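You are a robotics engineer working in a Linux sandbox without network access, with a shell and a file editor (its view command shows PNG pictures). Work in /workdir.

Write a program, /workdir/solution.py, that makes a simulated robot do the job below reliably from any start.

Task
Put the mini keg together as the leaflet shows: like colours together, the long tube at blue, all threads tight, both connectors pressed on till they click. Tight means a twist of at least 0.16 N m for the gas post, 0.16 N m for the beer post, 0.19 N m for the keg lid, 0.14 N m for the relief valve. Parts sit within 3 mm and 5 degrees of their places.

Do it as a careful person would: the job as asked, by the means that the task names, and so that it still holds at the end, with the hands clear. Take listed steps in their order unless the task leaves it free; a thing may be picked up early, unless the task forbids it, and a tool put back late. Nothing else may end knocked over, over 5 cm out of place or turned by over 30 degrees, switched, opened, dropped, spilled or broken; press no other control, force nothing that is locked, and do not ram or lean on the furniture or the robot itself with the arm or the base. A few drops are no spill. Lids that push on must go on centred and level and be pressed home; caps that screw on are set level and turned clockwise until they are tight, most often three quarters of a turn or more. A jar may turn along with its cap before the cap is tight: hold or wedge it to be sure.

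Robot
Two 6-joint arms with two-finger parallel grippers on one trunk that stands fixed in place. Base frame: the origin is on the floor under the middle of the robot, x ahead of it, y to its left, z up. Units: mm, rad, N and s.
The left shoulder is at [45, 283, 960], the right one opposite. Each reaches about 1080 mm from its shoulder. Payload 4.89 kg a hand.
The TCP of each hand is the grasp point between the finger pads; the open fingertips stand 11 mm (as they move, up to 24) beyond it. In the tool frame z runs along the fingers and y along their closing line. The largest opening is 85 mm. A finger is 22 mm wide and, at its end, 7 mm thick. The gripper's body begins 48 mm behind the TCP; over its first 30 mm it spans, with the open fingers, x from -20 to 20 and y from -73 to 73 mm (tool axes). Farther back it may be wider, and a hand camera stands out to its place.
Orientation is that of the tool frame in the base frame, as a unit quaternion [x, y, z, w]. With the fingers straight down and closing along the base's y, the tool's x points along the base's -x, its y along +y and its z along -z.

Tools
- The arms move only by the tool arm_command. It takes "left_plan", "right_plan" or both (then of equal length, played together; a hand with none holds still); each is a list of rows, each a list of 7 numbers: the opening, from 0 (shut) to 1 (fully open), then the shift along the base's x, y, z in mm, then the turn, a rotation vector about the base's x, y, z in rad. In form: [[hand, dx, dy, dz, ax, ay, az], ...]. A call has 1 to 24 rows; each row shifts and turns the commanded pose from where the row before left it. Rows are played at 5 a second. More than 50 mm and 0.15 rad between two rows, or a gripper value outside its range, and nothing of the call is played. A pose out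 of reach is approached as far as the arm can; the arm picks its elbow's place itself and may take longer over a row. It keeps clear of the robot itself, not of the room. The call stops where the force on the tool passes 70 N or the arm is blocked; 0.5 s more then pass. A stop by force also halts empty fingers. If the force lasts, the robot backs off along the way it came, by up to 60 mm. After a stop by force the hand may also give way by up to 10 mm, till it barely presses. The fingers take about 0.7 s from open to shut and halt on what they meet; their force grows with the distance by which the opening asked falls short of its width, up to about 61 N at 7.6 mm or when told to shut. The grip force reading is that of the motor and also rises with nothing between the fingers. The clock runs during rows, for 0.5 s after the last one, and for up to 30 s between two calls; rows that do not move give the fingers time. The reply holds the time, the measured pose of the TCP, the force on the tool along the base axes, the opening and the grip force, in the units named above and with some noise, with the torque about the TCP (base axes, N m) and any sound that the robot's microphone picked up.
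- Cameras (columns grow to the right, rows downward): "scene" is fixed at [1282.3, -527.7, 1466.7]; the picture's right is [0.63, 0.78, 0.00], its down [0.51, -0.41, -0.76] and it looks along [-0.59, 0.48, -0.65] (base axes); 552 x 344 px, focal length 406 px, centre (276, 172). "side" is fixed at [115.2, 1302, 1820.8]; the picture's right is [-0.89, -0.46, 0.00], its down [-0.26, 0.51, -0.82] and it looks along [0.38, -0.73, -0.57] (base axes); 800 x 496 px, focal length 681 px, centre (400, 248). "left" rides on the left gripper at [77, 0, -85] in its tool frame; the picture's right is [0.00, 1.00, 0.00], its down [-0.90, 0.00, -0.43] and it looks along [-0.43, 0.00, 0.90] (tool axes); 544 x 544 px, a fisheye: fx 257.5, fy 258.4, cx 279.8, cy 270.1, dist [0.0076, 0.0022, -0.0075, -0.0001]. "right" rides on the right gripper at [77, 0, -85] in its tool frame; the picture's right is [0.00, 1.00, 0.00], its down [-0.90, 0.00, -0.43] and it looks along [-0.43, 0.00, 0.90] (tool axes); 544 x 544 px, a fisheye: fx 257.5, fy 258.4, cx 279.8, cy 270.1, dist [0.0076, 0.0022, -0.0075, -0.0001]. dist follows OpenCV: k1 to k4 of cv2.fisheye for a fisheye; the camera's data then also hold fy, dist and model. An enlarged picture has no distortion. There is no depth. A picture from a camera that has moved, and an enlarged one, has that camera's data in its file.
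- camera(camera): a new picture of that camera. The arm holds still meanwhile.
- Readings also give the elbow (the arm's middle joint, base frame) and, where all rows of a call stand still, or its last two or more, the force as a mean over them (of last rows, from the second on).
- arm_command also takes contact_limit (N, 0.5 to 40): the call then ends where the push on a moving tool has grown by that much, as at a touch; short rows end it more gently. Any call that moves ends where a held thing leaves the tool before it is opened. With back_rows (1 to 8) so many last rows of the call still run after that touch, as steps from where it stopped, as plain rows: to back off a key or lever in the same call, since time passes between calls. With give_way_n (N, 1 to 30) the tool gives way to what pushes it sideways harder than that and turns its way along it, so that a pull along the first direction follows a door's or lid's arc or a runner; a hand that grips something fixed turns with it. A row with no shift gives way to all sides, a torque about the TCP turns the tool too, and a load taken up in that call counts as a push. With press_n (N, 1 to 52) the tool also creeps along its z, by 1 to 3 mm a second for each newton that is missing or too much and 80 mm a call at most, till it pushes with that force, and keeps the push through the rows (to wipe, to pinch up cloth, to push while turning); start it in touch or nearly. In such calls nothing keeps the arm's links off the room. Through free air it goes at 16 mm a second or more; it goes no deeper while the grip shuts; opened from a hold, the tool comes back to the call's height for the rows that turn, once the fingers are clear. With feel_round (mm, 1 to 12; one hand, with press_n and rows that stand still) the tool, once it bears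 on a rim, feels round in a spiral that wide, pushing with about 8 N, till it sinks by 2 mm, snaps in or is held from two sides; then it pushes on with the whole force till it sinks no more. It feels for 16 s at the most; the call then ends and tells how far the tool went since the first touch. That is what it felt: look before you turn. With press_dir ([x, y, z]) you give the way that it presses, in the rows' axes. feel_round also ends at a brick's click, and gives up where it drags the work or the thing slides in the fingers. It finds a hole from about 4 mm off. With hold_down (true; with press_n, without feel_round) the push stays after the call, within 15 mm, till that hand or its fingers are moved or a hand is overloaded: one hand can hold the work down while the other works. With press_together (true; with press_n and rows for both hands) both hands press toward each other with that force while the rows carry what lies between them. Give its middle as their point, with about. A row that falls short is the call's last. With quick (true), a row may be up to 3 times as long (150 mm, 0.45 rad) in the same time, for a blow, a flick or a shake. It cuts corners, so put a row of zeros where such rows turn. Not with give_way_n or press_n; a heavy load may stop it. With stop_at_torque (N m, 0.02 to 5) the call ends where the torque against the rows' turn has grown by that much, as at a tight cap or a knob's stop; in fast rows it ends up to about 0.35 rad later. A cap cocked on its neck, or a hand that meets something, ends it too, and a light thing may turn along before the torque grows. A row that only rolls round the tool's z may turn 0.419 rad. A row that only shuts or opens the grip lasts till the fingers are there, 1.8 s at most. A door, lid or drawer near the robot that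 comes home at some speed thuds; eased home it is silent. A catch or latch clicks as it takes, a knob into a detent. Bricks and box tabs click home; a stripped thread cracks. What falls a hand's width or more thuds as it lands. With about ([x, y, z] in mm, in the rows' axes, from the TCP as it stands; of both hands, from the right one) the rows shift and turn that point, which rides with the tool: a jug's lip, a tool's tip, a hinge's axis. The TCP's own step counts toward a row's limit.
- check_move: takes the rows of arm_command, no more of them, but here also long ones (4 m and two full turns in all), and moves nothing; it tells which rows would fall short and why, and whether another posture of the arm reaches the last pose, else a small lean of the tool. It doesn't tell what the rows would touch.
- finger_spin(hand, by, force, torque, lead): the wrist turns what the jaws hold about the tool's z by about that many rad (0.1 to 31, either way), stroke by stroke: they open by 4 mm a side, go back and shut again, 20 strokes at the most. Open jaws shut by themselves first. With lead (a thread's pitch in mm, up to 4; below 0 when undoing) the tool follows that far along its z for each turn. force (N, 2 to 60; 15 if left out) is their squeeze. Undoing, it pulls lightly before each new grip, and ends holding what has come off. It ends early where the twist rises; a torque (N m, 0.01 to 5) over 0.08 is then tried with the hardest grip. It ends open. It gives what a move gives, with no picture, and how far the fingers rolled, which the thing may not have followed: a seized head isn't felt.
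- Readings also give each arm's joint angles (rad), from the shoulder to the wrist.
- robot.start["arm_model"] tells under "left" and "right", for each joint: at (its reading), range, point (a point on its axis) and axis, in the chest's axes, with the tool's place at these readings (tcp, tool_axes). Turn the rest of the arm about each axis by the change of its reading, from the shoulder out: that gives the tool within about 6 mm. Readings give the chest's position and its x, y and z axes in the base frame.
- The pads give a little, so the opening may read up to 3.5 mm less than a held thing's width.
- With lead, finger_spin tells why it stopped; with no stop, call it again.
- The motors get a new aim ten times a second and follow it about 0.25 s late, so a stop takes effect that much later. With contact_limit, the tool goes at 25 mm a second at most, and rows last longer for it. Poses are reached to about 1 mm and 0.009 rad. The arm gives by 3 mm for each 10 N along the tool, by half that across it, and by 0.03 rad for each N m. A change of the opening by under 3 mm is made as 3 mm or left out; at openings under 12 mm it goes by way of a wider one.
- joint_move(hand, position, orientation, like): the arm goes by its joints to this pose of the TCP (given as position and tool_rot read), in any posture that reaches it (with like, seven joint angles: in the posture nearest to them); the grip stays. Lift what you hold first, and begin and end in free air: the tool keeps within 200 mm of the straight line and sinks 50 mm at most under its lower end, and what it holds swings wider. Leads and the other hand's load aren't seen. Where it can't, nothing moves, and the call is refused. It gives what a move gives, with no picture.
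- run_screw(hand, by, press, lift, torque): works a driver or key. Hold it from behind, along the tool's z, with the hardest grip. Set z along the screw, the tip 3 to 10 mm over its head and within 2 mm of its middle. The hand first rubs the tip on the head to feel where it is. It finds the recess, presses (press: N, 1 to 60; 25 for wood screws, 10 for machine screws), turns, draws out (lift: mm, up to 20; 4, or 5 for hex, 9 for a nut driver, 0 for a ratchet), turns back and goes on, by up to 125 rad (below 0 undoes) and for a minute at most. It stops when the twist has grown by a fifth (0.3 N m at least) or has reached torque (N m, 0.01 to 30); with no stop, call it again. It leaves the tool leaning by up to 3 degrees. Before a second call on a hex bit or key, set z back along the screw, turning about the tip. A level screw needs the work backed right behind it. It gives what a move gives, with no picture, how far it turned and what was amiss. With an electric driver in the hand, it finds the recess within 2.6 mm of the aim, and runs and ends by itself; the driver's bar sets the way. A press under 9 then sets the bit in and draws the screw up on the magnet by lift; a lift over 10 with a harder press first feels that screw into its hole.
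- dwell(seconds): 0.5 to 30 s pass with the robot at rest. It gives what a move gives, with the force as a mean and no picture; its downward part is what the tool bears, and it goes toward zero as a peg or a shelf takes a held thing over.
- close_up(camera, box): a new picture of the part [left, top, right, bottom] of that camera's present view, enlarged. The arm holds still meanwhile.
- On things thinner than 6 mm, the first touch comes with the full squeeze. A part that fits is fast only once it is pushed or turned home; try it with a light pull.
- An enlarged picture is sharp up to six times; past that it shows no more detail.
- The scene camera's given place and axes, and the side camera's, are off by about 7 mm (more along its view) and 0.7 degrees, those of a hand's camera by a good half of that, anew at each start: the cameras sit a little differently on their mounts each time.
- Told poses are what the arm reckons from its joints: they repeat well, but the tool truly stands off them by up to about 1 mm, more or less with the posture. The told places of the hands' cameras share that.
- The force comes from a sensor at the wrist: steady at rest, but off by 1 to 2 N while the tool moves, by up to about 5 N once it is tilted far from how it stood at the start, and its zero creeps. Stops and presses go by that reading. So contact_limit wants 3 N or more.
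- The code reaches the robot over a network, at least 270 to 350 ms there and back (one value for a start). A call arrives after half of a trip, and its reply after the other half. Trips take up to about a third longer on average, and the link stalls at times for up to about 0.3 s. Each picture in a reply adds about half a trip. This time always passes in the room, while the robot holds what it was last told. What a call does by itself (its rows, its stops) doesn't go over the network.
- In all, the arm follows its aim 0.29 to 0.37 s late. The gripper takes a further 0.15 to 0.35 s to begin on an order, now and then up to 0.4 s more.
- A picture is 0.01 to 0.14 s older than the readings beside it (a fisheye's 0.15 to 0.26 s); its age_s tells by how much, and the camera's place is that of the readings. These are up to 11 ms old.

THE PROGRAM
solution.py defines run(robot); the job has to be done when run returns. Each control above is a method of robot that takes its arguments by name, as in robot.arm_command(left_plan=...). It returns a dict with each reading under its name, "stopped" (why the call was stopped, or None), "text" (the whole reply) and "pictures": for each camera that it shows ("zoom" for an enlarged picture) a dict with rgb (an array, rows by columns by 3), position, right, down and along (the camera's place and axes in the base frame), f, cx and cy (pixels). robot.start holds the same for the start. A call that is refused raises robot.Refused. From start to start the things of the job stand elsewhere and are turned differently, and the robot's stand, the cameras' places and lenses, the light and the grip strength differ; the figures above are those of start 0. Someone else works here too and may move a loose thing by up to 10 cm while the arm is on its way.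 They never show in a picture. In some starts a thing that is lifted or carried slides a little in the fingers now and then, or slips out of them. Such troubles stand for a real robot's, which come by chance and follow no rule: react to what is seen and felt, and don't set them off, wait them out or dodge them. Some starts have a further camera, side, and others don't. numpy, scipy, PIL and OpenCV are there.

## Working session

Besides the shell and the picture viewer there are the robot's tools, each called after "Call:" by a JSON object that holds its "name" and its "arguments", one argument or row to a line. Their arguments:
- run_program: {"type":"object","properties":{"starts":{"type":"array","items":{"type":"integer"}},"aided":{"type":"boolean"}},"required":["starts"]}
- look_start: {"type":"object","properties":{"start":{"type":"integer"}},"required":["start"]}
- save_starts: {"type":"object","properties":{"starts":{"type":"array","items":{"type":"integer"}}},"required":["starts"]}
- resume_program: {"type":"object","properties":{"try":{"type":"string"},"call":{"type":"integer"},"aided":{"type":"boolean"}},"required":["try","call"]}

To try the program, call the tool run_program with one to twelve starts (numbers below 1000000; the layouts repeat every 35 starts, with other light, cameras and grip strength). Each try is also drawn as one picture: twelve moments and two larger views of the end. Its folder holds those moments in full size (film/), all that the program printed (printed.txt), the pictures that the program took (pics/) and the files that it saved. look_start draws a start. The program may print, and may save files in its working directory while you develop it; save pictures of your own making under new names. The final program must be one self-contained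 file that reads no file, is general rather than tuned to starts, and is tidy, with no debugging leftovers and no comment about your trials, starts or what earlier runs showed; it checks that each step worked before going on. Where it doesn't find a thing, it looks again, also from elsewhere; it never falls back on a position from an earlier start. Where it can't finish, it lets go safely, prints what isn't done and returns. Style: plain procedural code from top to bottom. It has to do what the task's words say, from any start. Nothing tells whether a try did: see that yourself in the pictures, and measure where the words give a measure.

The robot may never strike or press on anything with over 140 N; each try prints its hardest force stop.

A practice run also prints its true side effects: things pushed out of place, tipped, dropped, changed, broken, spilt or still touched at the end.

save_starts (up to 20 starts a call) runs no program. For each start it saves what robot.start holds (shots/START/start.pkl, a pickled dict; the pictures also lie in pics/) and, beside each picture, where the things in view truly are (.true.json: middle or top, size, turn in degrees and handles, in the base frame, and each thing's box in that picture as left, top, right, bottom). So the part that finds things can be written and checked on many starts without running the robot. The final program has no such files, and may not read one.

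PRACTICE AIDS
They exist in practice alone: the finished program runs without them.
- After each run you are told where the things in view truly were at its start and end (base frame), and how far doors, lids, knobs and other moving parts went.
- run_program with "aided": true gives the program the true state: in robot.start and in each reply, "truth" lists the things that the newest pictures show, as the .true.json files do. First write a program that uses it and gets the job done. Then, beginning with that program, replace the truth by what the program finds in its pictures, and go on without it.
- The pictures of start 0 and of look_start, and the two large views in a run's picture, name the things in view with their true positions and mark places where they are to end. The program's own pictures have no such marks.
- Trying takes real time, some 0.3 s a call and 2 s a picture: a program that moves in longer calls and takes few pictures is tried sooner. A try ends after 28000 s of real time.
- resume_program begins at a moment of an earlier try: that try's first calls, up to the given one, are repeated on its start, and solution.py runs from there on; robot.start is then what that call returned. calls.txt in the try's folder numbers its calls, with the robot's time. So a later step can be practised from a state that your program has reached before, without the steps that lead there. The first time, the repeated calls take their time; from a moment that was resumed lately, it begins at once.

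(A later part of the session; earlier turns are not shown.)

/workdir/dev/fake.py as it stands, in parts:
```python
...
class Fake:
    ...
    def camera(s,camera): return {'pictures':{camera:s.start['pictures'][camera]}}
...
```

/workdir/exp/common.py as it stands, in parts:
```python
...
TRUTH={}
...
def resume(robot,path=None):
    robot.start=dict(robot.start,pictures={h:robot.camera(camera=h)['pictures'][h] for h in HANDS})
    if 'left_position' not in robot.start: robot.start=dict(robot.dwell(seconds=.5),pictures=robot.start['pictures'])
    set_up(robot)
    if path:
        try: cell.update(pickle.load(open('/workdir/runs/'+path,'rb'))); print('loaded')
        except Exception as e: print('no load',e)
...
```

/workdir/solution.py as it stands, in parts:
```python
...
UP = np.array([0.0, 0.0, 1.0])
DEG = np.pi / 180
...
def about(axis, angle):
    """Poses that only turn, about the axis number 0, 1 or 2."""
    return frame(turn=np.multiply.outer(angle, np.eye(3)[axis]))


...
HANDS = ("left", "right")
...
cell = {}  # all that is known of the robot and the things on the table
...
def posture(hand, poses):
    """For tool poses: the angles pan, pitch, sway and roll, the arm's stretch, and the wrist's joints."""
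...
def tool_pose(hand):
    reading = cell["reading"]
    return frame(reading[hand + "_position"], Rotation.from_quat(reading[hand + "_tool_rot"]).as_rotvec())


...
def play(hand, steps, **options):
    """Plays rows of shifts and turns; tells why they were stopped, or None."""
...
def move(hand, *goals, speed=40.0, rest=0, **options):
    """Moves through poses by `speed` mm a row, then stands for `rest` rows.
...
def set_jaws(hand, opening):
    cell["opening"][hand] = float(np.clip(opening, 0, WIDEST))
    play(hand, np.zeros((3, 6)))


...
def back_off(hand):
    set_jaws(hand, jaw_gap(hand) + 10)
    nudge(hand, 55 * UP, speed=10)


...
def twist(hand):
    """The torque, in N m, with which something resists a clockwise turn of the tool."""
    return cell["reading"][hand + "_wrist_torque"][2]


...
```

```bash
cd /workdir; cat src/8_fasten.py
```

```text
# ---------------------------------------------------------------- fastening

# A threaded part's width, the height of the fingertips on it, its lead, and the twist in N m that counts as tight.
THREADS = {"post": (27.4, 3.5, 1.5, 0.16), "lid": (57.8, 5, 2.0, 0.19), "valve": (25.2, 12, 1.25, 0.14)}


def reach_from_above(name, opening, tips, yaws, turn=0.0):
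    """Brings a hand straight down round a part on its seat, till the fingertips are so far over the part's lower end.

    Of the yaws, it takes the one that leaves the wrist most room for a turn. Gives the hand, or None.
    """
    thing, part = cell["things"][name], PARTS[name]
    height = thing["pose"][2, 3] - seat_pose(name, 0)[2, 3]
    top = thing["shape"][0]["z"].max()
    tools = seat_pose(name, height + top + 10 + fingertip(opening)) @ about(2, yaws) @ DOWNWARD
    middle = frame(tools[0, :3, 3]) @ DOWNWARD
    hand = min(HANDS, key=lambda side: strain(side, middle) + 1e-4 * length(middle[:3, 3] - tool_pose(side)[:3, 3]))
    rolls = abs(posture(hand, np.stack([tools, tools @ about(2, -turn)]))[0][..., 3])
    cell["opening"][hand] = opening
    if not travel(hand, tools[np.argmin(np.maximum(rolls[0] + 0.2, rolls[1]))], rest=2):
        return None
    if not sight_keg(hand, part.port + (height + top / 2) * UP, keg_with(name, thing["pose"])):
        return None
    steer(hand, fingertip(opening) * UP, seat_pose(name, height + top + 6)[:3, 3])
    sinking = fingertip(max(opening - 14, 0)) - fingertip(opening)
    if nudge(hand, (tips + sinking - top - 6) * UP, speed=4, contact_limit=6):
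        back_off(hand)
        return None
    return hand


def push_home(name):
    """Pushes a tube that sticks in its port down with the shut fingers."""
    hand = reach_from_above(name, 0, cell["things"][name]["shape"][0]["z"].max() + 3, circle(12))
    if hand:
        nudge(hand, -40 * UP, speed=2, contact_limit=5)
        play(hand, np.zeros((10, 6)), press_n=25)
        back_off(hand)


def twist(hand):
    """The torque, in N m, with which something resists a clockwise turn of the tool."""
    return cell["reading"][hand + "_wrist_torque"][2]


def screw_down(name, loose):
    """Tightens a part, after running it down its thread if it is loose; tells whether the twist was reached.

    While it tightens, the hand also presses the keg onto the table, so that it cannot turn along.
    """
    width, tips, lead, tight = THREADS[cell["things"][name]["kind"]]
    hand = reach_from_above(name, width + 14, tips, circle(12))
    if hand is None:
        return False
    if loose:
        cell["reading"] = cell["robot"].finger_spin(hand=hand, by=25, lead=lead)
        cell["aim"][hand] = tool_pose(hand)
        tell(cell["robot"], name)  # DEBUG
    tool = tool_pose(hand)
    move(hand, tool @ about(2, -1 - posture(hand, tool)[0][3]), rest=2)
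    idle, degrees, rising = twist(hand), 1, False
    set_jaws(hand, width - 12)
    play(hand, np.zeros((8, 6)), press_n=12, hold_down=True)
    for count in range(50):
        steps = [np.append(np.zeros(3), -DEG * UP)] * degrees + [np.zeros(6)] * 2
        stopped = play(hand, steps, **({"stop_at_torque": 1.5 * tight} if degrees > 1 else {}))
        reached = twist(hand) - idle
        enough = reached > 1.7 * tight
        if (enough and degrees == 0) or posture(hand, tool_pose(hand))[0][3] > 2.7:
            break
        if stopped:
            play(hand, np.zeros((8, 6)), press_n=12, hold_down=True)
        rising = rising or stopped or reached > tight
        degrees = 0 if enough else 1 if rising or count < 2 else 8
    print("  twist", name, round(reached, 2), count)  # DEBUG
    cell["aim"][hand] = tool_pose(hand)
    back_off(hand)
    return reached > 1.4 * tight


def press_on(name, yaw, forces=(15, 28, 38, 45, 52)):
    """Turns a connector's barb to where the leaflet shows it and presses it ever harder; tells whether it clicked."""
    hand = reach_from_above(name, 39, 15.5, yaw + np.array([-0.5, 0.5]) * np.pi, -yaw)
    if hand is None:
        return False
    set_jaws(hand, 13)
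    tool = tool_pose(hand)
    turned = frame(tool[:3, 3], -yaw * UP) @ frame(-tool[:3, 3]) @ tool
    move(hand, turned, rest=1)
    cell["things"][name]["pose"] = tool_pose(hand) @ inverse(tool) @ cell["things"][name]["pose"]
    clicked = False
    for force in forces:
        if clicked or length(turn_between(tool_pose(hand), turned)) > 2.5 * DEG:
            break
        play(hand, np.zeros((12, 6)), press_n=force)
        clicked = heard("snap") or heard("click")
        print("  pressed", force, clicked)  # DEBUG
    back_off(hand)
    return clicked
```

```bash
cd /workdir; cat strip.py; cat build.sh; cat dev/m4.py; cat dev/m3.py; cat exp/r5.py; cat exp/common.py; cat sm.sh
```

```text
import glob
s=''.join(open(f).read() for f in sorted(glob.glob('/workdir/src/[0-9]_*.py')))
s=''.join(l for l in s.splitlines(True) if not l.rstrip().endswith('# DEBUG'))
compile(s,'solution.py','exec'); assert 'DEBUG' not in s
open('/workdir/solution.py','w').write(s); print(len(s.splitlines()),'lines')
#!/bin/bash
cd /workdir; cat src/[0-9]_*.py > lib.py; cp lib.py dev/lib.py
if [ -n "$1" ]; then cat lib.py "$@" > solution.py; else cp lib.py solution.py; fi
python3 -c "import ast;ast.parse(open('solution.py').read())"
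# tightening sequences: degrees turned while the twist was over 0.17
import glob,re,numpy as np
R=[]
for f in sorted(glob.glob('/workdir/runs/0*_start*/calls.log')):
    r=f.split('/')[3]
    if int(r[:3])<32 or int(r[:3]) in(33,34,35): continue
    seq=None; prev=0
    for l in open(f):
        m=re.search(r' o([\d.]+) \[.*?\] \[(.*?)\] -> p\[(.*?)\] f\[(.*?)\] t\[(.*?)\] w([\d.]+) j([-\d.]+)',l)
        if not m: continue
        t=float(m[5].split()[2])
        if 'hold_down' in l and seq is None: seq=[]; o=m[1]; idle=prev; j0=float(m[7]); n=l.split()[0]; z0=float(m[3].split()[2])
        if seq is not None:
            if m[1]!=o:
                a=np.array(seq); d=-np.diff(a[:,0])[a[:-1,1]>.15].sum()*57.3; R.append((round(d),r,n,o,' '.join('%d:%d'%(round((j0-j)*57.3),round(100*q)) for j,q,_ in seq[-16:]),round(z0-seq[-1][2],1))); seq=None
            else: seq.append((float(m[7]),t-idle,float(m[3].split()[2])))
        prev=t
print(len(R),np.percentile([r[0] for r in R],[50,75,90,97,100]),np.percentile([r[-1] for r in R],[50,90,100]))
for r in sorted(R,reverse=True)[:12]: print(*r)
for r in R:
    if r[1][-3:] in('148','156','151') and r[3]=='15.4': print(*r)
# keg pose over the saved cells of runs
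import sys,glob,pickle,numpy as np
for run in sys.argv[1:]:
    o=[]
    for f in sorted(glob.glob(f'/workdir/runs/{run}/cell*.pkl')):
        P=pickle.load(open(f,'rb'))['things']['keg']['pose']; o.append('%d:%.0f,%.0f,%.0f'%(int(f[-8:-4]),P[0,3],P[1,3],np.degrees(np.arctan2(P[1,0],P[0,0]))))
    print(run,' '.join(o))

def main(robot):
    resume(robot,'038_start134/cell0079.pkl')
    cell['aim']={h:tool_pose(h) for h in HANDS}
    cell['fixtures'][3]=pickle.load(open('/workdir/runs/l6.pkl','rb'))[0]
    n='short tube'
    cell['things'][n].update({'pose':None,'lost at':np.array([850,0,740.])})
    locate(n); print('PLAN',bool(plan_pick(n,10)),bool(plan_pick(n,4)))
    print(pinch_out(n),robot.n)
    bring(n)
    clear_hands()
def choose(r): return main


# ---- development only
import sys, pickle, time, traceback
np.set_printoptions(precision=2,suppress=True,linewidth=200)
TRUTH={}
NAMES={'mini keg':'keg','short dip tube':'short tube','long dip tube':'long tube','keg lid':'lid','relief valve':'valve'}
def note_truth(r):
    for t in r.get('truth') or []:
        if isinstance(t,str): continue
        n=NAMES.get(t['name'],t['name'])
        if n=='poppet':
            ks=[k for k in TRUTH if k.startswith('poppet')]
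            near=[k for k in ks if length(np.subtract(TRUTH[k]['centre'],t['centre']))<120]
            n=near[0] if near else 'poppet%d'%len(ks)
        TRUTH[n]=t
class Spy:
    def __init__(s,r): s.r=r; s.start=r.start; s.Refused=r.Refused; s.n=0; s.last=r.start; s.take(r.start)
    def take(s,x):
        t=x.get('truth')
        if isinstance(t,dict): t=t.get('things')
        note_truth({'truth':t})
    def note(s,k,a,x):
        h=a.get('hand') or ('left' if 'left_plan' in a else 'right'); rows=a.get(h+'_plan')
        t='%d %s %s %s'%(s.n,x.get('time_s',''),k[:5],{p:q for p,q in a.items() if not p.endswith('_plan')} or '')
        if rows: t+=' %s x%d o%.1f %s %s'%(h[0],len(rows),rows[-1][0]*85,np.sum(rows,axis=0)[1:4].round(1),np.sum(rows,axis=0)[4:].round(2))
        if h+'_position' in x: t+=' -> p%s f%s t%s w%s j%.2f %s'%(x[h+'_position'],x.get(h+'_mean force') or x[h+'_wrist_force'],x[h+'_wrist_torque'],x[h+'_gripper_width'],x[h+'_joint angles'][-1],' | '.join(l for l in x['text'].split('\n') if not l.startswith(('left_','right_','chest','time','truth')) and 'joints allow' not in l and 'stops so far' not in l)[:200])
        open('calls.log','a').write(' '.join(t.replace(',','').replace("'",'').split())+'\n')
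    def __getattr__(s,k):
        def f(**a):
            x=getattr(s.r,k)(**a); s.n+=1; s.last=x; s.take(x)
            try: s.note(k,a,x)
            except Exception as e: print('note',e,list(x))
            return x
        return f
def slim(v,**k):
    return None if v is None else dict({a:b for a,b in v.items() if a not in('maps',)},**k)
main=run
def choose(r): return r
def run(robot):
    sys.stdout=open('log.txt','w',buffering=1)
    try: main(Spy(robot))
    except Exception: traceback.print_exc(file=sys.stdout)
KEPT=[]
def keep(tag,view,shape,pose):
    KEPT.append(dict(slim(view),tag=tag,shape=shape,fit=pose)); pickle.dump(KEPT[-1],open('keep%03d.pkl'%len(KEPT),'wb'))
def tell(robot,n):
    if not TRUTH: return
    r=robot.camera(camera='scene'); k=TRUTH['keg']; K=frame([*k['centre'][:2],740],[0,0,k['yaw']*DEG])
    for m,t in TRUTH.items():
        if m==n or ('poppet' in n and 'poppet' in m and t['centre'][2]>800 and length(point(inverse(K),t['centre'])-PARTS[n].port)<60): print('  TRUE',m,point(inverse(K),t['centre']),t['tilt'],t['yaw']-k['yaw'],np.subtract(t['foot_top_z'],880),'keg',k['centre'],k['yaw'],'call',robot.n)
def save_cell(robot):
    pickle.dump({k:v for k,v in cell.items() if k not in('robot','reading')},open('cell%04d.pkl'%robot.n,'wb'))
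def resume(robot,path=None):
    robot.start=dict(robot.start,pictures={h:robot.camera(camera=h)['pictures'][h] for h in HANDS})
    if 'left_position' not in robot.start: robot.start=dict(robot.dwell(seconds=.5),pictures=robot.start['pictures'])
    set_up(robot)
    if path:
        try: cell.update(pickle.load(open('/workdir/runs/'+path,'rb'))); print('loaded')
        except Exception as e: print('no load',e)
def held_truth(n):
    t=cell['robot'].last.get('truth') if hasattr(cell.get('robot'),'last') else None
    if isinstance(t,dict): t=t.get('things')
    th=cell['things'][n]; P=tool_pose(cell['holder'])@th['grip']; c=carry(P,th['cloud']); m=point(P,(0,0,th['shape'][0]['z'].max()/2))
    for x in t or []:
        if not isinstance(x,str) and n.split()[-1] in x['name'] and length(m-x['centre'])<30: print('  HELD TRUE',x['centre']-m,'tilt',x['tilt'],round(lean(P)/DEG,1))
#!/bin/bash
for d in $(ls -d /workdir/runs/$1_start* | sort -V); do echo "== ${d##*start}: $(grep -E "DONE|FAILED|DROPPED|SLIPPED|NOT SEEN|ASKEW|KEG LOST|Stopped|Trace|Error|twist|False$" $d/log.txt | grep -v pressed | sed -E 's/DONE (.)[a-z]* ?(.{0,3}).*/+\1\2/; s/ *twist [a-z ]+/t/; s/ *plan .*False/stage/' | tr '\n' ';' | tr -s ' ' | cut -c1-420)"; done
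```

```bash
cd /workdir; python3 dev/m4.py; grep -n "hold_down" runs/043_start152/calls.log | head -20 | cut -c1-220
```

```text
262 [ 2.  11.  13.9 15.  24. ] [0.15 0.5  1.8 ]
24 037_start120 328 15.4 49:16 50:9 51:4 52:9 53:4 54:4 55:0 56:-1 57:-4 58:-12 59:-15 60:-2 61:16 61:22 62:37 62:35 1.5
18 043_start155 366 15.4 33:26 34:26 36:25 37:24 37:26 38:25 40:22 41:29 41:20 41:30 41:22 42:27 44:30 44:21 44:29 45:28 0.1
17 043_start149 423 45.8 0:1 1:16 1:18 3:16 10:29 11:29 12:32 13:34 13:31 14:30 15:34 15:30 17:35 17:32 17:36 17:35 0.0
17 038_start133 446 45.8 1:4 2:1 3:4 10:15 18:24 19:24 21:27 22:29 22:31 23:30 24:31 25:32 26:34 26:31 27:34 27:33 0.1
17 038_start133 319 15.4 35:22 36:27 37:30 37:22 38:30 38:24 38:28 40:30 40:20 41:29 41:24 42:29 42:23 42:25 44:34 44:30 0.6
17 037_start113 418 45.8 1:14 3:16 10:27 11:29 12:29 13:31 14:30 15:32 16:33 16:29 17:34 17:31 18:33 18:31 19:35 19:33 0.2
16 040_start140 385 15.4 28:-10 28:-15 29:-22 30:3 31:14 32:21 33:23 34:25 34:25 36:24 37:27 38:27 38:28 38:27 40:29 40:29 1.2
15 040_start141 528 45.8 0:-1 1:15 2:17 3:18 10:30 11:31 12:31 13:34 15:36 15:33 15:32 16:35 17:31 17:35 17:36 0.1
15 040_start137 405 15.4 34:28 34:25 36:29 36:24 37:27 37:19 37:30 37:25 38:27 38:20 39:28 39:25 40:29 40:20 41:28 41:27 0.3
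15 038_start131 400 45.8 0:-1 1:15 2:16 3:16 11:21 11:28 13:29 14:32 14:32 15:33 17:35 17:34 0.4
15 037_start115 509 45.8 4:21 5:21 6:22 6:25 7:24 9:27 10:27 11:29 11:28 12:31 13:35 13:31 14:35 14:31 15:35 15:36 0.2
15 036_start109 512 13.2 20:18 22:20 22:20 23:23 25:21 25:21 26:23 27:22 28:25 28:24 29:24 30:22 32:22 32:20 33:33 33:31 0.3
-6 043_start148 366 15.4 0:11 -1:9 -2:14 -3:15 -11:23 -11:23 -13:26 -14:23 -15:25 -15:28 -15:26 -17:29 -17:27 0.1
3 043_start148 394 15.4 0:4 1:28 1:23 2:28 2:22 3:26 3:27 4:55 4:51 0.1
0 043_start151 400 15.4 0:10 -1:9 -1:11 0.0
-14 043_start151 418 15.4 0:-1 -1:8 -2:9 -3:10 -11:16 -19:24 -19:24 -21:30 -21:27 -22:27 -23:29 -23:29 -25:32 -25:30 0.3
-9 043_start156 319 15.4 0:1 -1:8 -2:10 -3:12 -11:20 -11:21 -13:22 -14:23 -15:23 -15:24 -17:27 -18:24 -18:28 -18:21 -19:31 -19:29 0.1
-1 043_start156 350 15.4 0:0 -1:9 -2:7 -2:5 -11:-2 -13:-9 -13:-11 -13:22 -14:39 -14:39 1.1
317:317 743.0 arm_c {press_n: 12 hold_down: True} l x8 o15.4 [0. 0. 0.] [0. 0. 0.] -> p[788.1 108.0 910.7] f[-1.76 1.15 11.32] t[-0.02 0.17 -0.01] w25.3 j1.00
346:346 892.9 arm_c {press_n: 12 hold_down: True} l x8 o15.4 [0. 0. 0.] [0. 0. 0.] -> p[780.5 17.5 909.2] f[-1.45 0.83 11.25] t[0.01 0.13 0.08] w27.3 j1.00
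424:424 1127.0 arm_c {press_n: 12 hold_down: True} l x8 o45.8 [0. 0. 0.] [0. 0. 0.] -> p[837.2 41.3 906.7] f[-0.42 0.56 11.0] t[-0.05 0.13 0.02] w58.3 j1.00
486:486 1323.6 arm_c {press_n: 12 hold_down: True} l x8 o13.2 [0. 0. 0.] [0. 0. 0.] -> p[838.3 42.3 938.9] f[0.05 0.35 11.1] t[0.01 0.05 0.03] w24.4 j0.99
```

```bash
cd /workdir; sed -n 310,345p runs/043_start152/calls.log | cut -c1-260; echo; sed -n 420,445p runs/043_start149/calls.log | cut -c1-200; python3 dev/m3.py 043_start152 043_start149 043_start155
```

```text
310 658.9 arm_c {contact_limit: 10} l x2 o41.4 [ 0.1 0.4 -4.5] [0. 0. 0.] -> p[788.3 107.2 957.6] f[0.1 0.0 -0.4] t[-0.01 0.0 0.02] w41.1 j0.15
311 660.2 arm_c {contact_limit: 10} l x2 o41.4 [-0.2 0.7 0.4] [0. 0. 0.] -> p[788.0 108.5 957.6] f[0.0 0.1 -0.1] t[-0.02 0.0 0.02] w41.1 j0.15
312 663.5 arm_c {contact_limit: 6} l x12 o41.4 [ 0. 0. -44.1] [0. 0. 0.] -> p[788.5 108.5 913.2] f[0.1 0.0 -0.1] t[-0.01 0.01 0.03] w41.1 j0.15
313 730.7 finge {hand: left by: 25 lead: 1.5} -> p[788.1 107.9 910.5] f[0.21 0.04 0.02] t[-0.05 0.05 0.0] w40.7 j-2.64 fingers rolled: 18.5 | strokes: 7
314 736.4 arm_c l x24 o41.4 [0. 0. 0.] [0.03 0. 3.24] -> p[788.2 107.9 910.7] f[0.1 0.2 -0.1] t[-0.03 0.01 0.01] w40.7 j0.59
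315 738.4 arm_c l x5 o41.4 [0. 0. 0.] [0. 0. 0.4] -> p[788.2 108.0 910.7] f[0.23 0.24 0.0] t[-0.04 0.03 0.01] w40.7 j1.00
316 740.5 arm_c l x3 o15.4 [0. 0. 0.] [0. 0. 0.] -> p[788.1 108.0 910.7] f[0.1 0.43 0.12] t[-0.06 0.0 0.0] w25.3 j1.00
317 743.0 arm_c {press_n: 12 hold_down: True} l x8 o15.4 [0. 0. 0.] [0. 0. 0.] -> p[788.1 108.0 910.7] f[-1.76 1.15 11.32] t[-0.02 0.17 -0.01] w25.3 j1.00
318 744.5 arm_c l x3 o15.4 [0. 0. 0.] [ 0. 0. -0.02] -> p[788.1 108.0 910.7] f[-1.98 1.17 12.95] t[-0.01 0.2 0.11] w25.3 j0.99
319 746.1 arm_c l x3 o15.4 [0. 0. 0.] [ 0. 0. -0.02] -> p[788.1 108.0 910.7] f[-2.15 1.31 12.88] t[-0.04 0.14 0.11] w25.3 j0.97
320 747.6 arm_c l x3 o15.4 [0. 0. 0.] [ 0. 0. -0.02] -> p[788.1 108.0 910.7] f[-2.63 1.53 13.01] t[-0.02 0.1 0.13] w25.3 j0.95
321 750.9 arm_c {stop_at_torque: 0.24} l x10 o15.4 [0. 0. 0.] [ 0. 0. -0.14] -> p[788.1 107.9 910.7] f[-2.59 1.25 13.02] t[-0.02 0.16 0.2] w25.3 j0.82
322 752.5 arm_c l x3 o15.4 [0. 0. 0.] [ 0. 0. -0.02] -> p[788.1 107.9 910.7] f[-2.77 1.36 13.07] t[0.0 0.19 0.24] w25.3 j0.80
323 754.0 arm_c l x3 o15.4 [0. 0. 0.] [ 0. 0. -0.02] -> p[788.2 107.9 910.6] f[-2.78 1.31 12.86] t[-0.03 0.18 0.24] w25.3 j0.78
324 755.5 arm_c l x3 o15.4 [0. 0. 0.] [ 0. 0. -0.02] -> p[788.2 107.9 910.6] f[-3.14 1.77 12.61] t[-0.19 0.08 0.26] w25.3 j0.76
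325 757.1 arm_c l x3 o15.4 [0. 0. 0.] [ 0. 0. -0.02] -> p[788.3 107.9 910.6] f[-2.67 1.47 12.62] t[0.06 0.0 0.26] w25.3 j0.75
326 758.6 arm_c l x3 o15.4 [0. 0. 0.] [ 0. 0. -0.02] -> p[788.3 107.9 910.6] f[-2.5 1.33 12.86] t[-0.02 0.15 0.27] w25.3 j0.73
327 760.1 arm_c l x3 o15.4 [0. 0. 0.] [ 0. 0. -0.02] -> p[788.3 107.9 910.6] f[-2.39 1.42 12.84] t[-0.02 0.18 0.27] w25.3 j0.71
328 761.6 arm_c l x3 o15.4 [0. 0. 0.] [ 0. 0. -0.02] -> p[788.3 107.9 910.6] f[-2.86 1.43 12.8] t[-0.02 0.14 0.3] w25.3 j0.70
329 763.0 arm_c l x2 o15.4 [0. 0. 0.] [0. 0. 0.] -> p[788.3 107.9 910.6] f[-2.93 1.49 12.79] t[-0.04 0.11 0.26] w25.3 j0.70
330 764.5 arm_c l x3 o15.4 [0. 0. 0.] [ 0. 0. -0.02] -> p[788.3 107.9 910.5] f[-3.21 1.57 12.65] t[-0.14 0.05 0.3] w25.3 j0.68
331 765.8 arm_c l x2 o15.4 [0. 0. 0.] [0. 0. 0.] -> p[788.4 107.9 910.5] f[-3.12 1.56 12.66] t[-0.19 0.09 0.3] w25.3 j0.68
332 768.2 arm_c l x3 o35.3 [0. 0. 0.] [0. 0. 0.] -> p[788.3 107.9 910.6] f[-0.11 0.24 0.03] t[-0.04 -0.01 0.02] w35.2 j0.68
333 770.3 arm_c l x6 o35.3 [ 0. 0. 55.] [0. 0. 0.] -> p[788.2 107.9 959.3] f[0.0 0.2 -0.4] t[-0.03 -0.02 0.0] w35.2 j0.67
334 772.7 arm_c l x7 o35.3 [-12.2 -42.4 45.8] [ 0.48 -0.16 -0.38] -> p[776.4 65.4 1005.7] f[1.19 -0.27 -0.31] t[0.1 0.13 0.08] w35.2 j0.48
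335 close {camera: left box: [206 163 348 304]}
336 777.1 arm_c l x15 o35.3 [ 40.3 131.5 -42.9] [-1.13 0.68 0.89] -> p[817.1 196.9 962.9] f[-1.38 0.87 0.63] t[-0.04 -0.22 0.22] w35.2 j0.58
337 close {camera: left box: [206 163 348 305]}
338 782.2 arm_c l x16 o41.4 [ -37.5 -180.3 -1. ] [ 0.63 -0.65 -0.92] -> p[779.8 16.9 961.3] f[0.52 0.04 -0.45] t[-0.03 0.03 0.01] w41.1 j0.25
339 close {camera: left box: [217 219 350 352]}
340 close {camera: left box: [240 206 443 408]}
341 784.9 arm_c {contact_limit: 10} l x2 o41.4 [ 0.3 -0.4 -3.4] [0. 0. 0.] -> p[779.7 16.8 958.2] f[-0.5 0.2 0.3] t[-0.05 -0.08 0.01] w41.1 j0.25
342 788.2 arm_c {contact_limit: 6} l x12 o41.4 [ 0. 0. -44.1] [0. 0. 0.] -> p[779.6 16.3 913.1] f[0.0 0.2 0.1] t[-0.04 -0.01 0.02] w41.1 j0.25
343 882.7 finge {hand: left by: 25 lead: 1.5} -> p[780.2 17.4 909.2] f[0.07 -0.34 -0.15] t[-0.01 0.0 -0.01] w40.5 j-1.89 fingers rolled: 18.919 | strokes: 10 | stopped: it turns too hard or the strokes slip at about 0.72 N m
344 888.2 arm_c l x23 o41.4 [0. 0. 0.] [-0.01 -0.01 2.89] -> p[780.5 17.7 909.1] f[0.32 0.19 -0.1] t[-0.07 -0.01 0.01] w40.5 j0.99
345 890.3 arm_c l x3 o15.4 [0. 0. 0.] [0. 0. 0.] -> p[780.5 17.5 909.2] f[0.44 -0.18 0.05] t[-0.07 0.02 0.02] w27.3 j0.99

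420 1116.2 arm_c l x24 o71.8 [0. 0. 0.] [ 0.02 -0.01 3.33] -> p[763.7 -32.9 907.1] f[-0.6 0.3 0.0] t[-0.03 -0.06 -0.02] w72.4 j0.73
421 1118.0 arm_c l x4 o71.8 [0. 0. 0.] [ 0. -0. 0.28] -> p[763.5 -33.0 906.8] f[-0.1 0.19 0.1] t[-0.04 -0.03 -0.04] w72.4 j1.00
422 1120.2 arm_c l x3 o45.8 [0. 0. 0.] [0. 0. 0.] -> p[763.5 -33.0 906.9] f[-0.02 0.1 0.17] t[-0.06 -0.02 -0.04] w58.1 j1.00
423 1122.7 arm_c {press_n: 12 hold_down: True} l x8 o45.8 [0. 0. 0.] [0. 0. 0.] -> p[763.5 -33.0 906.9] f[-1.58 1.05 11.22] t[0.05 0.13 -0.03] w58.1 j1.00
424 1124.3 arm_c l x3 o45.8 [0. 0. 0.] [ 0. 0. -0.02] -> p[763.5 -33.0 906.9] f[-1.47 1.22 12.67] t[0.02 0.2 0.12] w58.1 j0.99
425 1125.9 arm_c l x3 o45.8 [0. 0. 0.] [ 0. 0. -0.02] -> p[763.5 -33.0 906.9] f[-1.76 1.12 12.3] t[0.0 0.14 0.14] w58.1 j0.98
426 1127.5 arm_c l x3 o45.8 [0. 0. 0.] [ 0. 0. -0.02] -> p[763.5 -33.0 906.9] f[-1.17 1.44 12.41] t[-0.01 0.24 0.12] w58.1 j0.95
427 1130.8 arm_c {stop_at_torque: 0.28500000000000003} l x10 o45.8 [0. 0. 0.] [ 0. 0. -0.14] -> p[763.5 -33.1 906.8] f[-1.17 1.38 10.67] t[-0.02 0.17 0.25] w58.1 j0.82
428 1132.5 arm_c l x3 o45.8 [0. 0. 0.] [ 0. 0. -0.02] -> p[763.5 -33.1 906.8] f[-1.75 0.84 10.5] t[0.04 0.09 0.25] w58.1 j0.81
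429 1134.0 arm_c l x3 o45.8 [0. 0. 0.] [ 0. 0. -0.02] -> p[763.5 -33.1 906.8] f[-1.54 0.54 10.27] t[0.07 0.14 0.28] w58.1 j0.79
430 1135.6 arm_c l x3 o45.8 [0. 0. 0.] [ 0. 0. -0.02] -> p[763.5 -33.1 906.8] f[-3.17 3.05 10.55] t[-0.38 -0.07 0.3] w58.1 j0.77
431 1137.0 arm_c l x2 o45.8 [0. 0. 0.] [0. 0. 0.] -> p[763.5 -33.1 906.8] f[-3.08 2.99 10.5] t[-0.36 -0.09 0.27] w58.1 j0.77
432 1138.6 arm_c l x3 o45.8 [0. 0. 0.] [ 0. 0. -0.02] -> p[763.5 -33.1 906.8] f[-1.99 1.31 10.92] t[0.0 0.14 0.26] w58.1 j0.75
433 1140.2 arm_c l x3 o45.8 [0. 0. 0.] [ 0. 0. -0.02] -> p[763.5 -33.2 906.8] f[-2.88 2.62 10.38] t[-0.33 -0.05 0.3] w58.1 j0.74
434 1141.6 arm_c l x2 o45.8 [0. 0. 0.] [0. 0. 0.] -> p[763.5 -33.2 906.8] f[-2.8 2.63 10.48] t[-0.34 -0.06 0.26] w58.1 j0.74
435 1143.2 arm_c l x3 o45.8 [0. 0. 0.] [ 0. 0. -0.02] -> p[763.6 -33.2 906.8] f[-2.19 1.67 10.26] t[-0.06 0.04 0.31] w58.1 j0.71
436 1144.6 arm_c l x2 o45.8 [0. 0. 0.] [0. 0. 0.] -> p[763.6 -33.2 906.8] f[-1.8 1.34 10.13] t[-0.01 0.03 0.28] w58.1 j0.71
437 1146.2 arm_c l x3 o45.8 [0. 0. 0.] [ 0. 0. -0.02] -> p[763.6 -33.3 906.9] f[-2.28 1.59 10.41] t[-0.13 0.1 0.32] w58.1 j0.70
438 1147.6 arm_c l x2 o45.8 [0. 0. 0.] [0. 0. 0.] -> p[763.6 -33.3 906.9] f[-2.61 1.77 10.42] t[-0.15 0.07 0.31] w58.1 j0.70
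439 1150.1 arm_c l x3 o68.1 [0. 0. 0.] [0. 0. 0.] -> p[763.6 -33.2 907.0] f[0.14 -0.06 -0.22] t[0.03 0.04 -0.03] w68.0 j0.70
440 1152.3 arm_c l x6 o68.1 [ 0. 0. 55.] [0. 0. 0.] -> p[763.7 -33.3 955.3] f[0.2 -0.3 -0.4] t[0.04 0.06 -0.04] w68.0 j0.69
441 1154.6 arm_c l x6 o68.1 [-20.9 36.6 27.4] [-0.33 -0.38 0.01] -> p[743.1 3.9 982.7] f[-0.88 0.07 0.69] t[0.02 -0.08 0.03] w68.0 j0.65
442 close {camera: left box: [207 164 348 305]}
443 1160.2 arm_c l x20 o68.1 [34.1 5.9 -1.6] [-0.09 1.32 1.9 ] -> p[776.6 8.8 981.2] f[1.03 0.28 0.33] t[-0.03 0.18 -0.1] w68.0 j2.63
444 close {camera: left box: [205 165 347 306]}
445 1166.3 arm_c l x19 o68.1 [-336.5 431.1 128.9] [ 0.09 -0.74 -2.35] -> p[440.3 440.1 1110.2] f[-0.1 -0.3 -0.2] t[0.05 0.0 -0.01] w68.0 j-0.42
043_start152 88:845,53,-96 135:821,59,-95 171:821,59,-95 200:821,59,-95 233:821,59,-95 270:821,59,-95 306:821,59,-95 364:830,47,-111 413:813,51,-111 443:813,51,-111 475:813,52,-111 513:813,51,-111 545:812,51,-112 560:813,51,-112 592:812,51,-111 608:813,52,-111
043_start149 79:797,-14,107 129:790,-25,107 162:789,-25,107 195:789,-26,107 244:789,-25,107 288:789,-26,107 328:789,-24,107 385:790,-25,107 413:790,-26,107 444:790,-25,107 476:789,-25,107 504:789,-25,106 535:789,-26,107 552:790,-25,107 582:789,-25,107 599:790,-26,107
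043_start155 95:813,70,14 161:787,91,14 196:787,91,14 229:787,91,14 282:787,91,14 316:787,92,14 356:788,91,14 437:789,91,14 465:788,91,14 493:788,91,14 527:788,91,14 565:789,91,14 617:788,91,14 633:788,90,14 683:788,91,14 700:789,91,14
```

```bash
cd /workdir
cat > exp/r7.py <<'E'

def main(robot):
    resume(robot,'043_start152/cell0306.pkl')
    cell['aim']={h:tool_pose(h) for h in HANDS}
    hand='left'; cell['opening'][hand]=41.4
    def show(tag):
        robot.camera(camera='scene'); print(tag,[(n,TRUTH[n]['centre'],TRUTH[n]['yaw']) for n in('keg','gas post') if n in TRUTH],round(twist(hand),2))
    show('after spin')
    tool = tool_pose(hand)
    move(hand, tool @ about(2, -1 - posture(hand, tool)[0][3]), rest=2)
    set_jaws(hand, 15.4)
    play(hand, np.zeros((8, 6)), press_n=12, hold_down=True)
    show('held')
    for d in (3,4,4,4,4,4):
        play(hand,[np.append(np.zeros(3), -DEG * UP)] * d + [np.zeros(6)] * 2)
        show(d)
    cell["aim"][hand] = tool_pose(hand)
    back_off(hand)
def choose(r): return main
E
./build.sh exp/common.py exp/r7.py; grep -n "^def run\|^main=\|choose" solution.py
```

```text
1082:        values.append(np.choose(paints, [sample(layer, pixels)[0] for layer in layers]))
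2359:def run(robot):
2405:main=run
2406:def choose(r): return r
2407:def run(robot):
2452:def choose(r): return main
```

Call:
{"name": "resume_program", "arguments": {
  "try": "043_start152",
  "call": 313,
  "aided": true
}}

```text
start 152: the program ran to its end; ended at 765 s after 22 calls; force stops 0; side effects: none; picture: runs/044_start152/film.png
truly, at the start (base frame, mm): mini keg middle [843.0, 53.0, 817.0], turned -96.0 degrees; short dip tube middle [915.0, 342.0, 770.0], turned -172.0 degrees; poppet middle [882.0, 397.0, 745.0], turned -79.0 degrees; long dip tube middle [883.0, -331.0, 819.0], turned -93.0 degrees; poppet middle [854.0, -351.0, 754.0], turned -98.0 degrees; gas post middle [742.0, 408.0, 753.0], turned 99.0 degrees; gas connector middle [635.0, 325.0, 755.0], turned 159.0 degrees; beer post middle [755.0, -194.0, 756.0], turned 37.0 degrees; beer connector middle [745.0, -312.0, 760.0], turned -159.0 degrees; keg lid middle [864.0, 259.0, 764.0], turned 149.0 degrees; relief valve middle [839.0, -247.0, 762.0], turned 85.0 degrees
truly, at the end (base frame, mm): mini keg middle [820.0, 59.0, 817.0], turned -95.0 degrees; short dip tube middle [788.0, 108.0, 875.0], turned 86.0 degrees; poppet middle [787.0, 108.0, 906.0], turned -11.0 degrees; long dip tube middle [780.0, 16.0, 826.0], turned -133.0 degrees; gas post middle [788.0, 108.0, 903.0], turned 179.0 degrees; gas connector middle [635.0, 325.0, 755.0], turned 159.0 degrees; beer post middle [780.0, 16.0, 908.0], turned -93.0 degrees; beer connector middle [746.0, -312.0, 760.0], turned -159.0 degrees; keg lid middle [864.0, 259.0, 764.0], turned 149.0 degrees; relief valve middle [839.0, -247.0, 762.0], turned 85.0 degrees; gas fitting board middle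 [785.0, 295.0, 753.0], turned -96.0 degrees; mini keg leaflet middle [1094.0, 125.0, 873.0], turned -96.0 degrees; kitchen scale tare button middle [365.0, -664.0, 839.0], slid to -0.0 (shut 0.0, open 2.0); kitchen scale middle [420.0, -750.0, 829.0], turned 180.0 degrees; sponge middle [660.0, -690.0, 836.0], turned 0.0 degrees; beer fitting board middle [795.0, -286.0, 762.0], turned -93.0 degrees
truly, parts that move: kitchen scale tare button slides from 0 (shut) to 2 (open) mm: -0 at the start, -0 to -0 on the way, -0 at the end; pizza box lid turns from 90 (shut) to 0 (open) degrees: 0 at the start, 0 to 0 on the way, 0 at the end; pizza box left lid wing turns from 90 (shut) to 0 (open) degrees: 0 at the start, 0 to 0 on the way, 0 at the end
```

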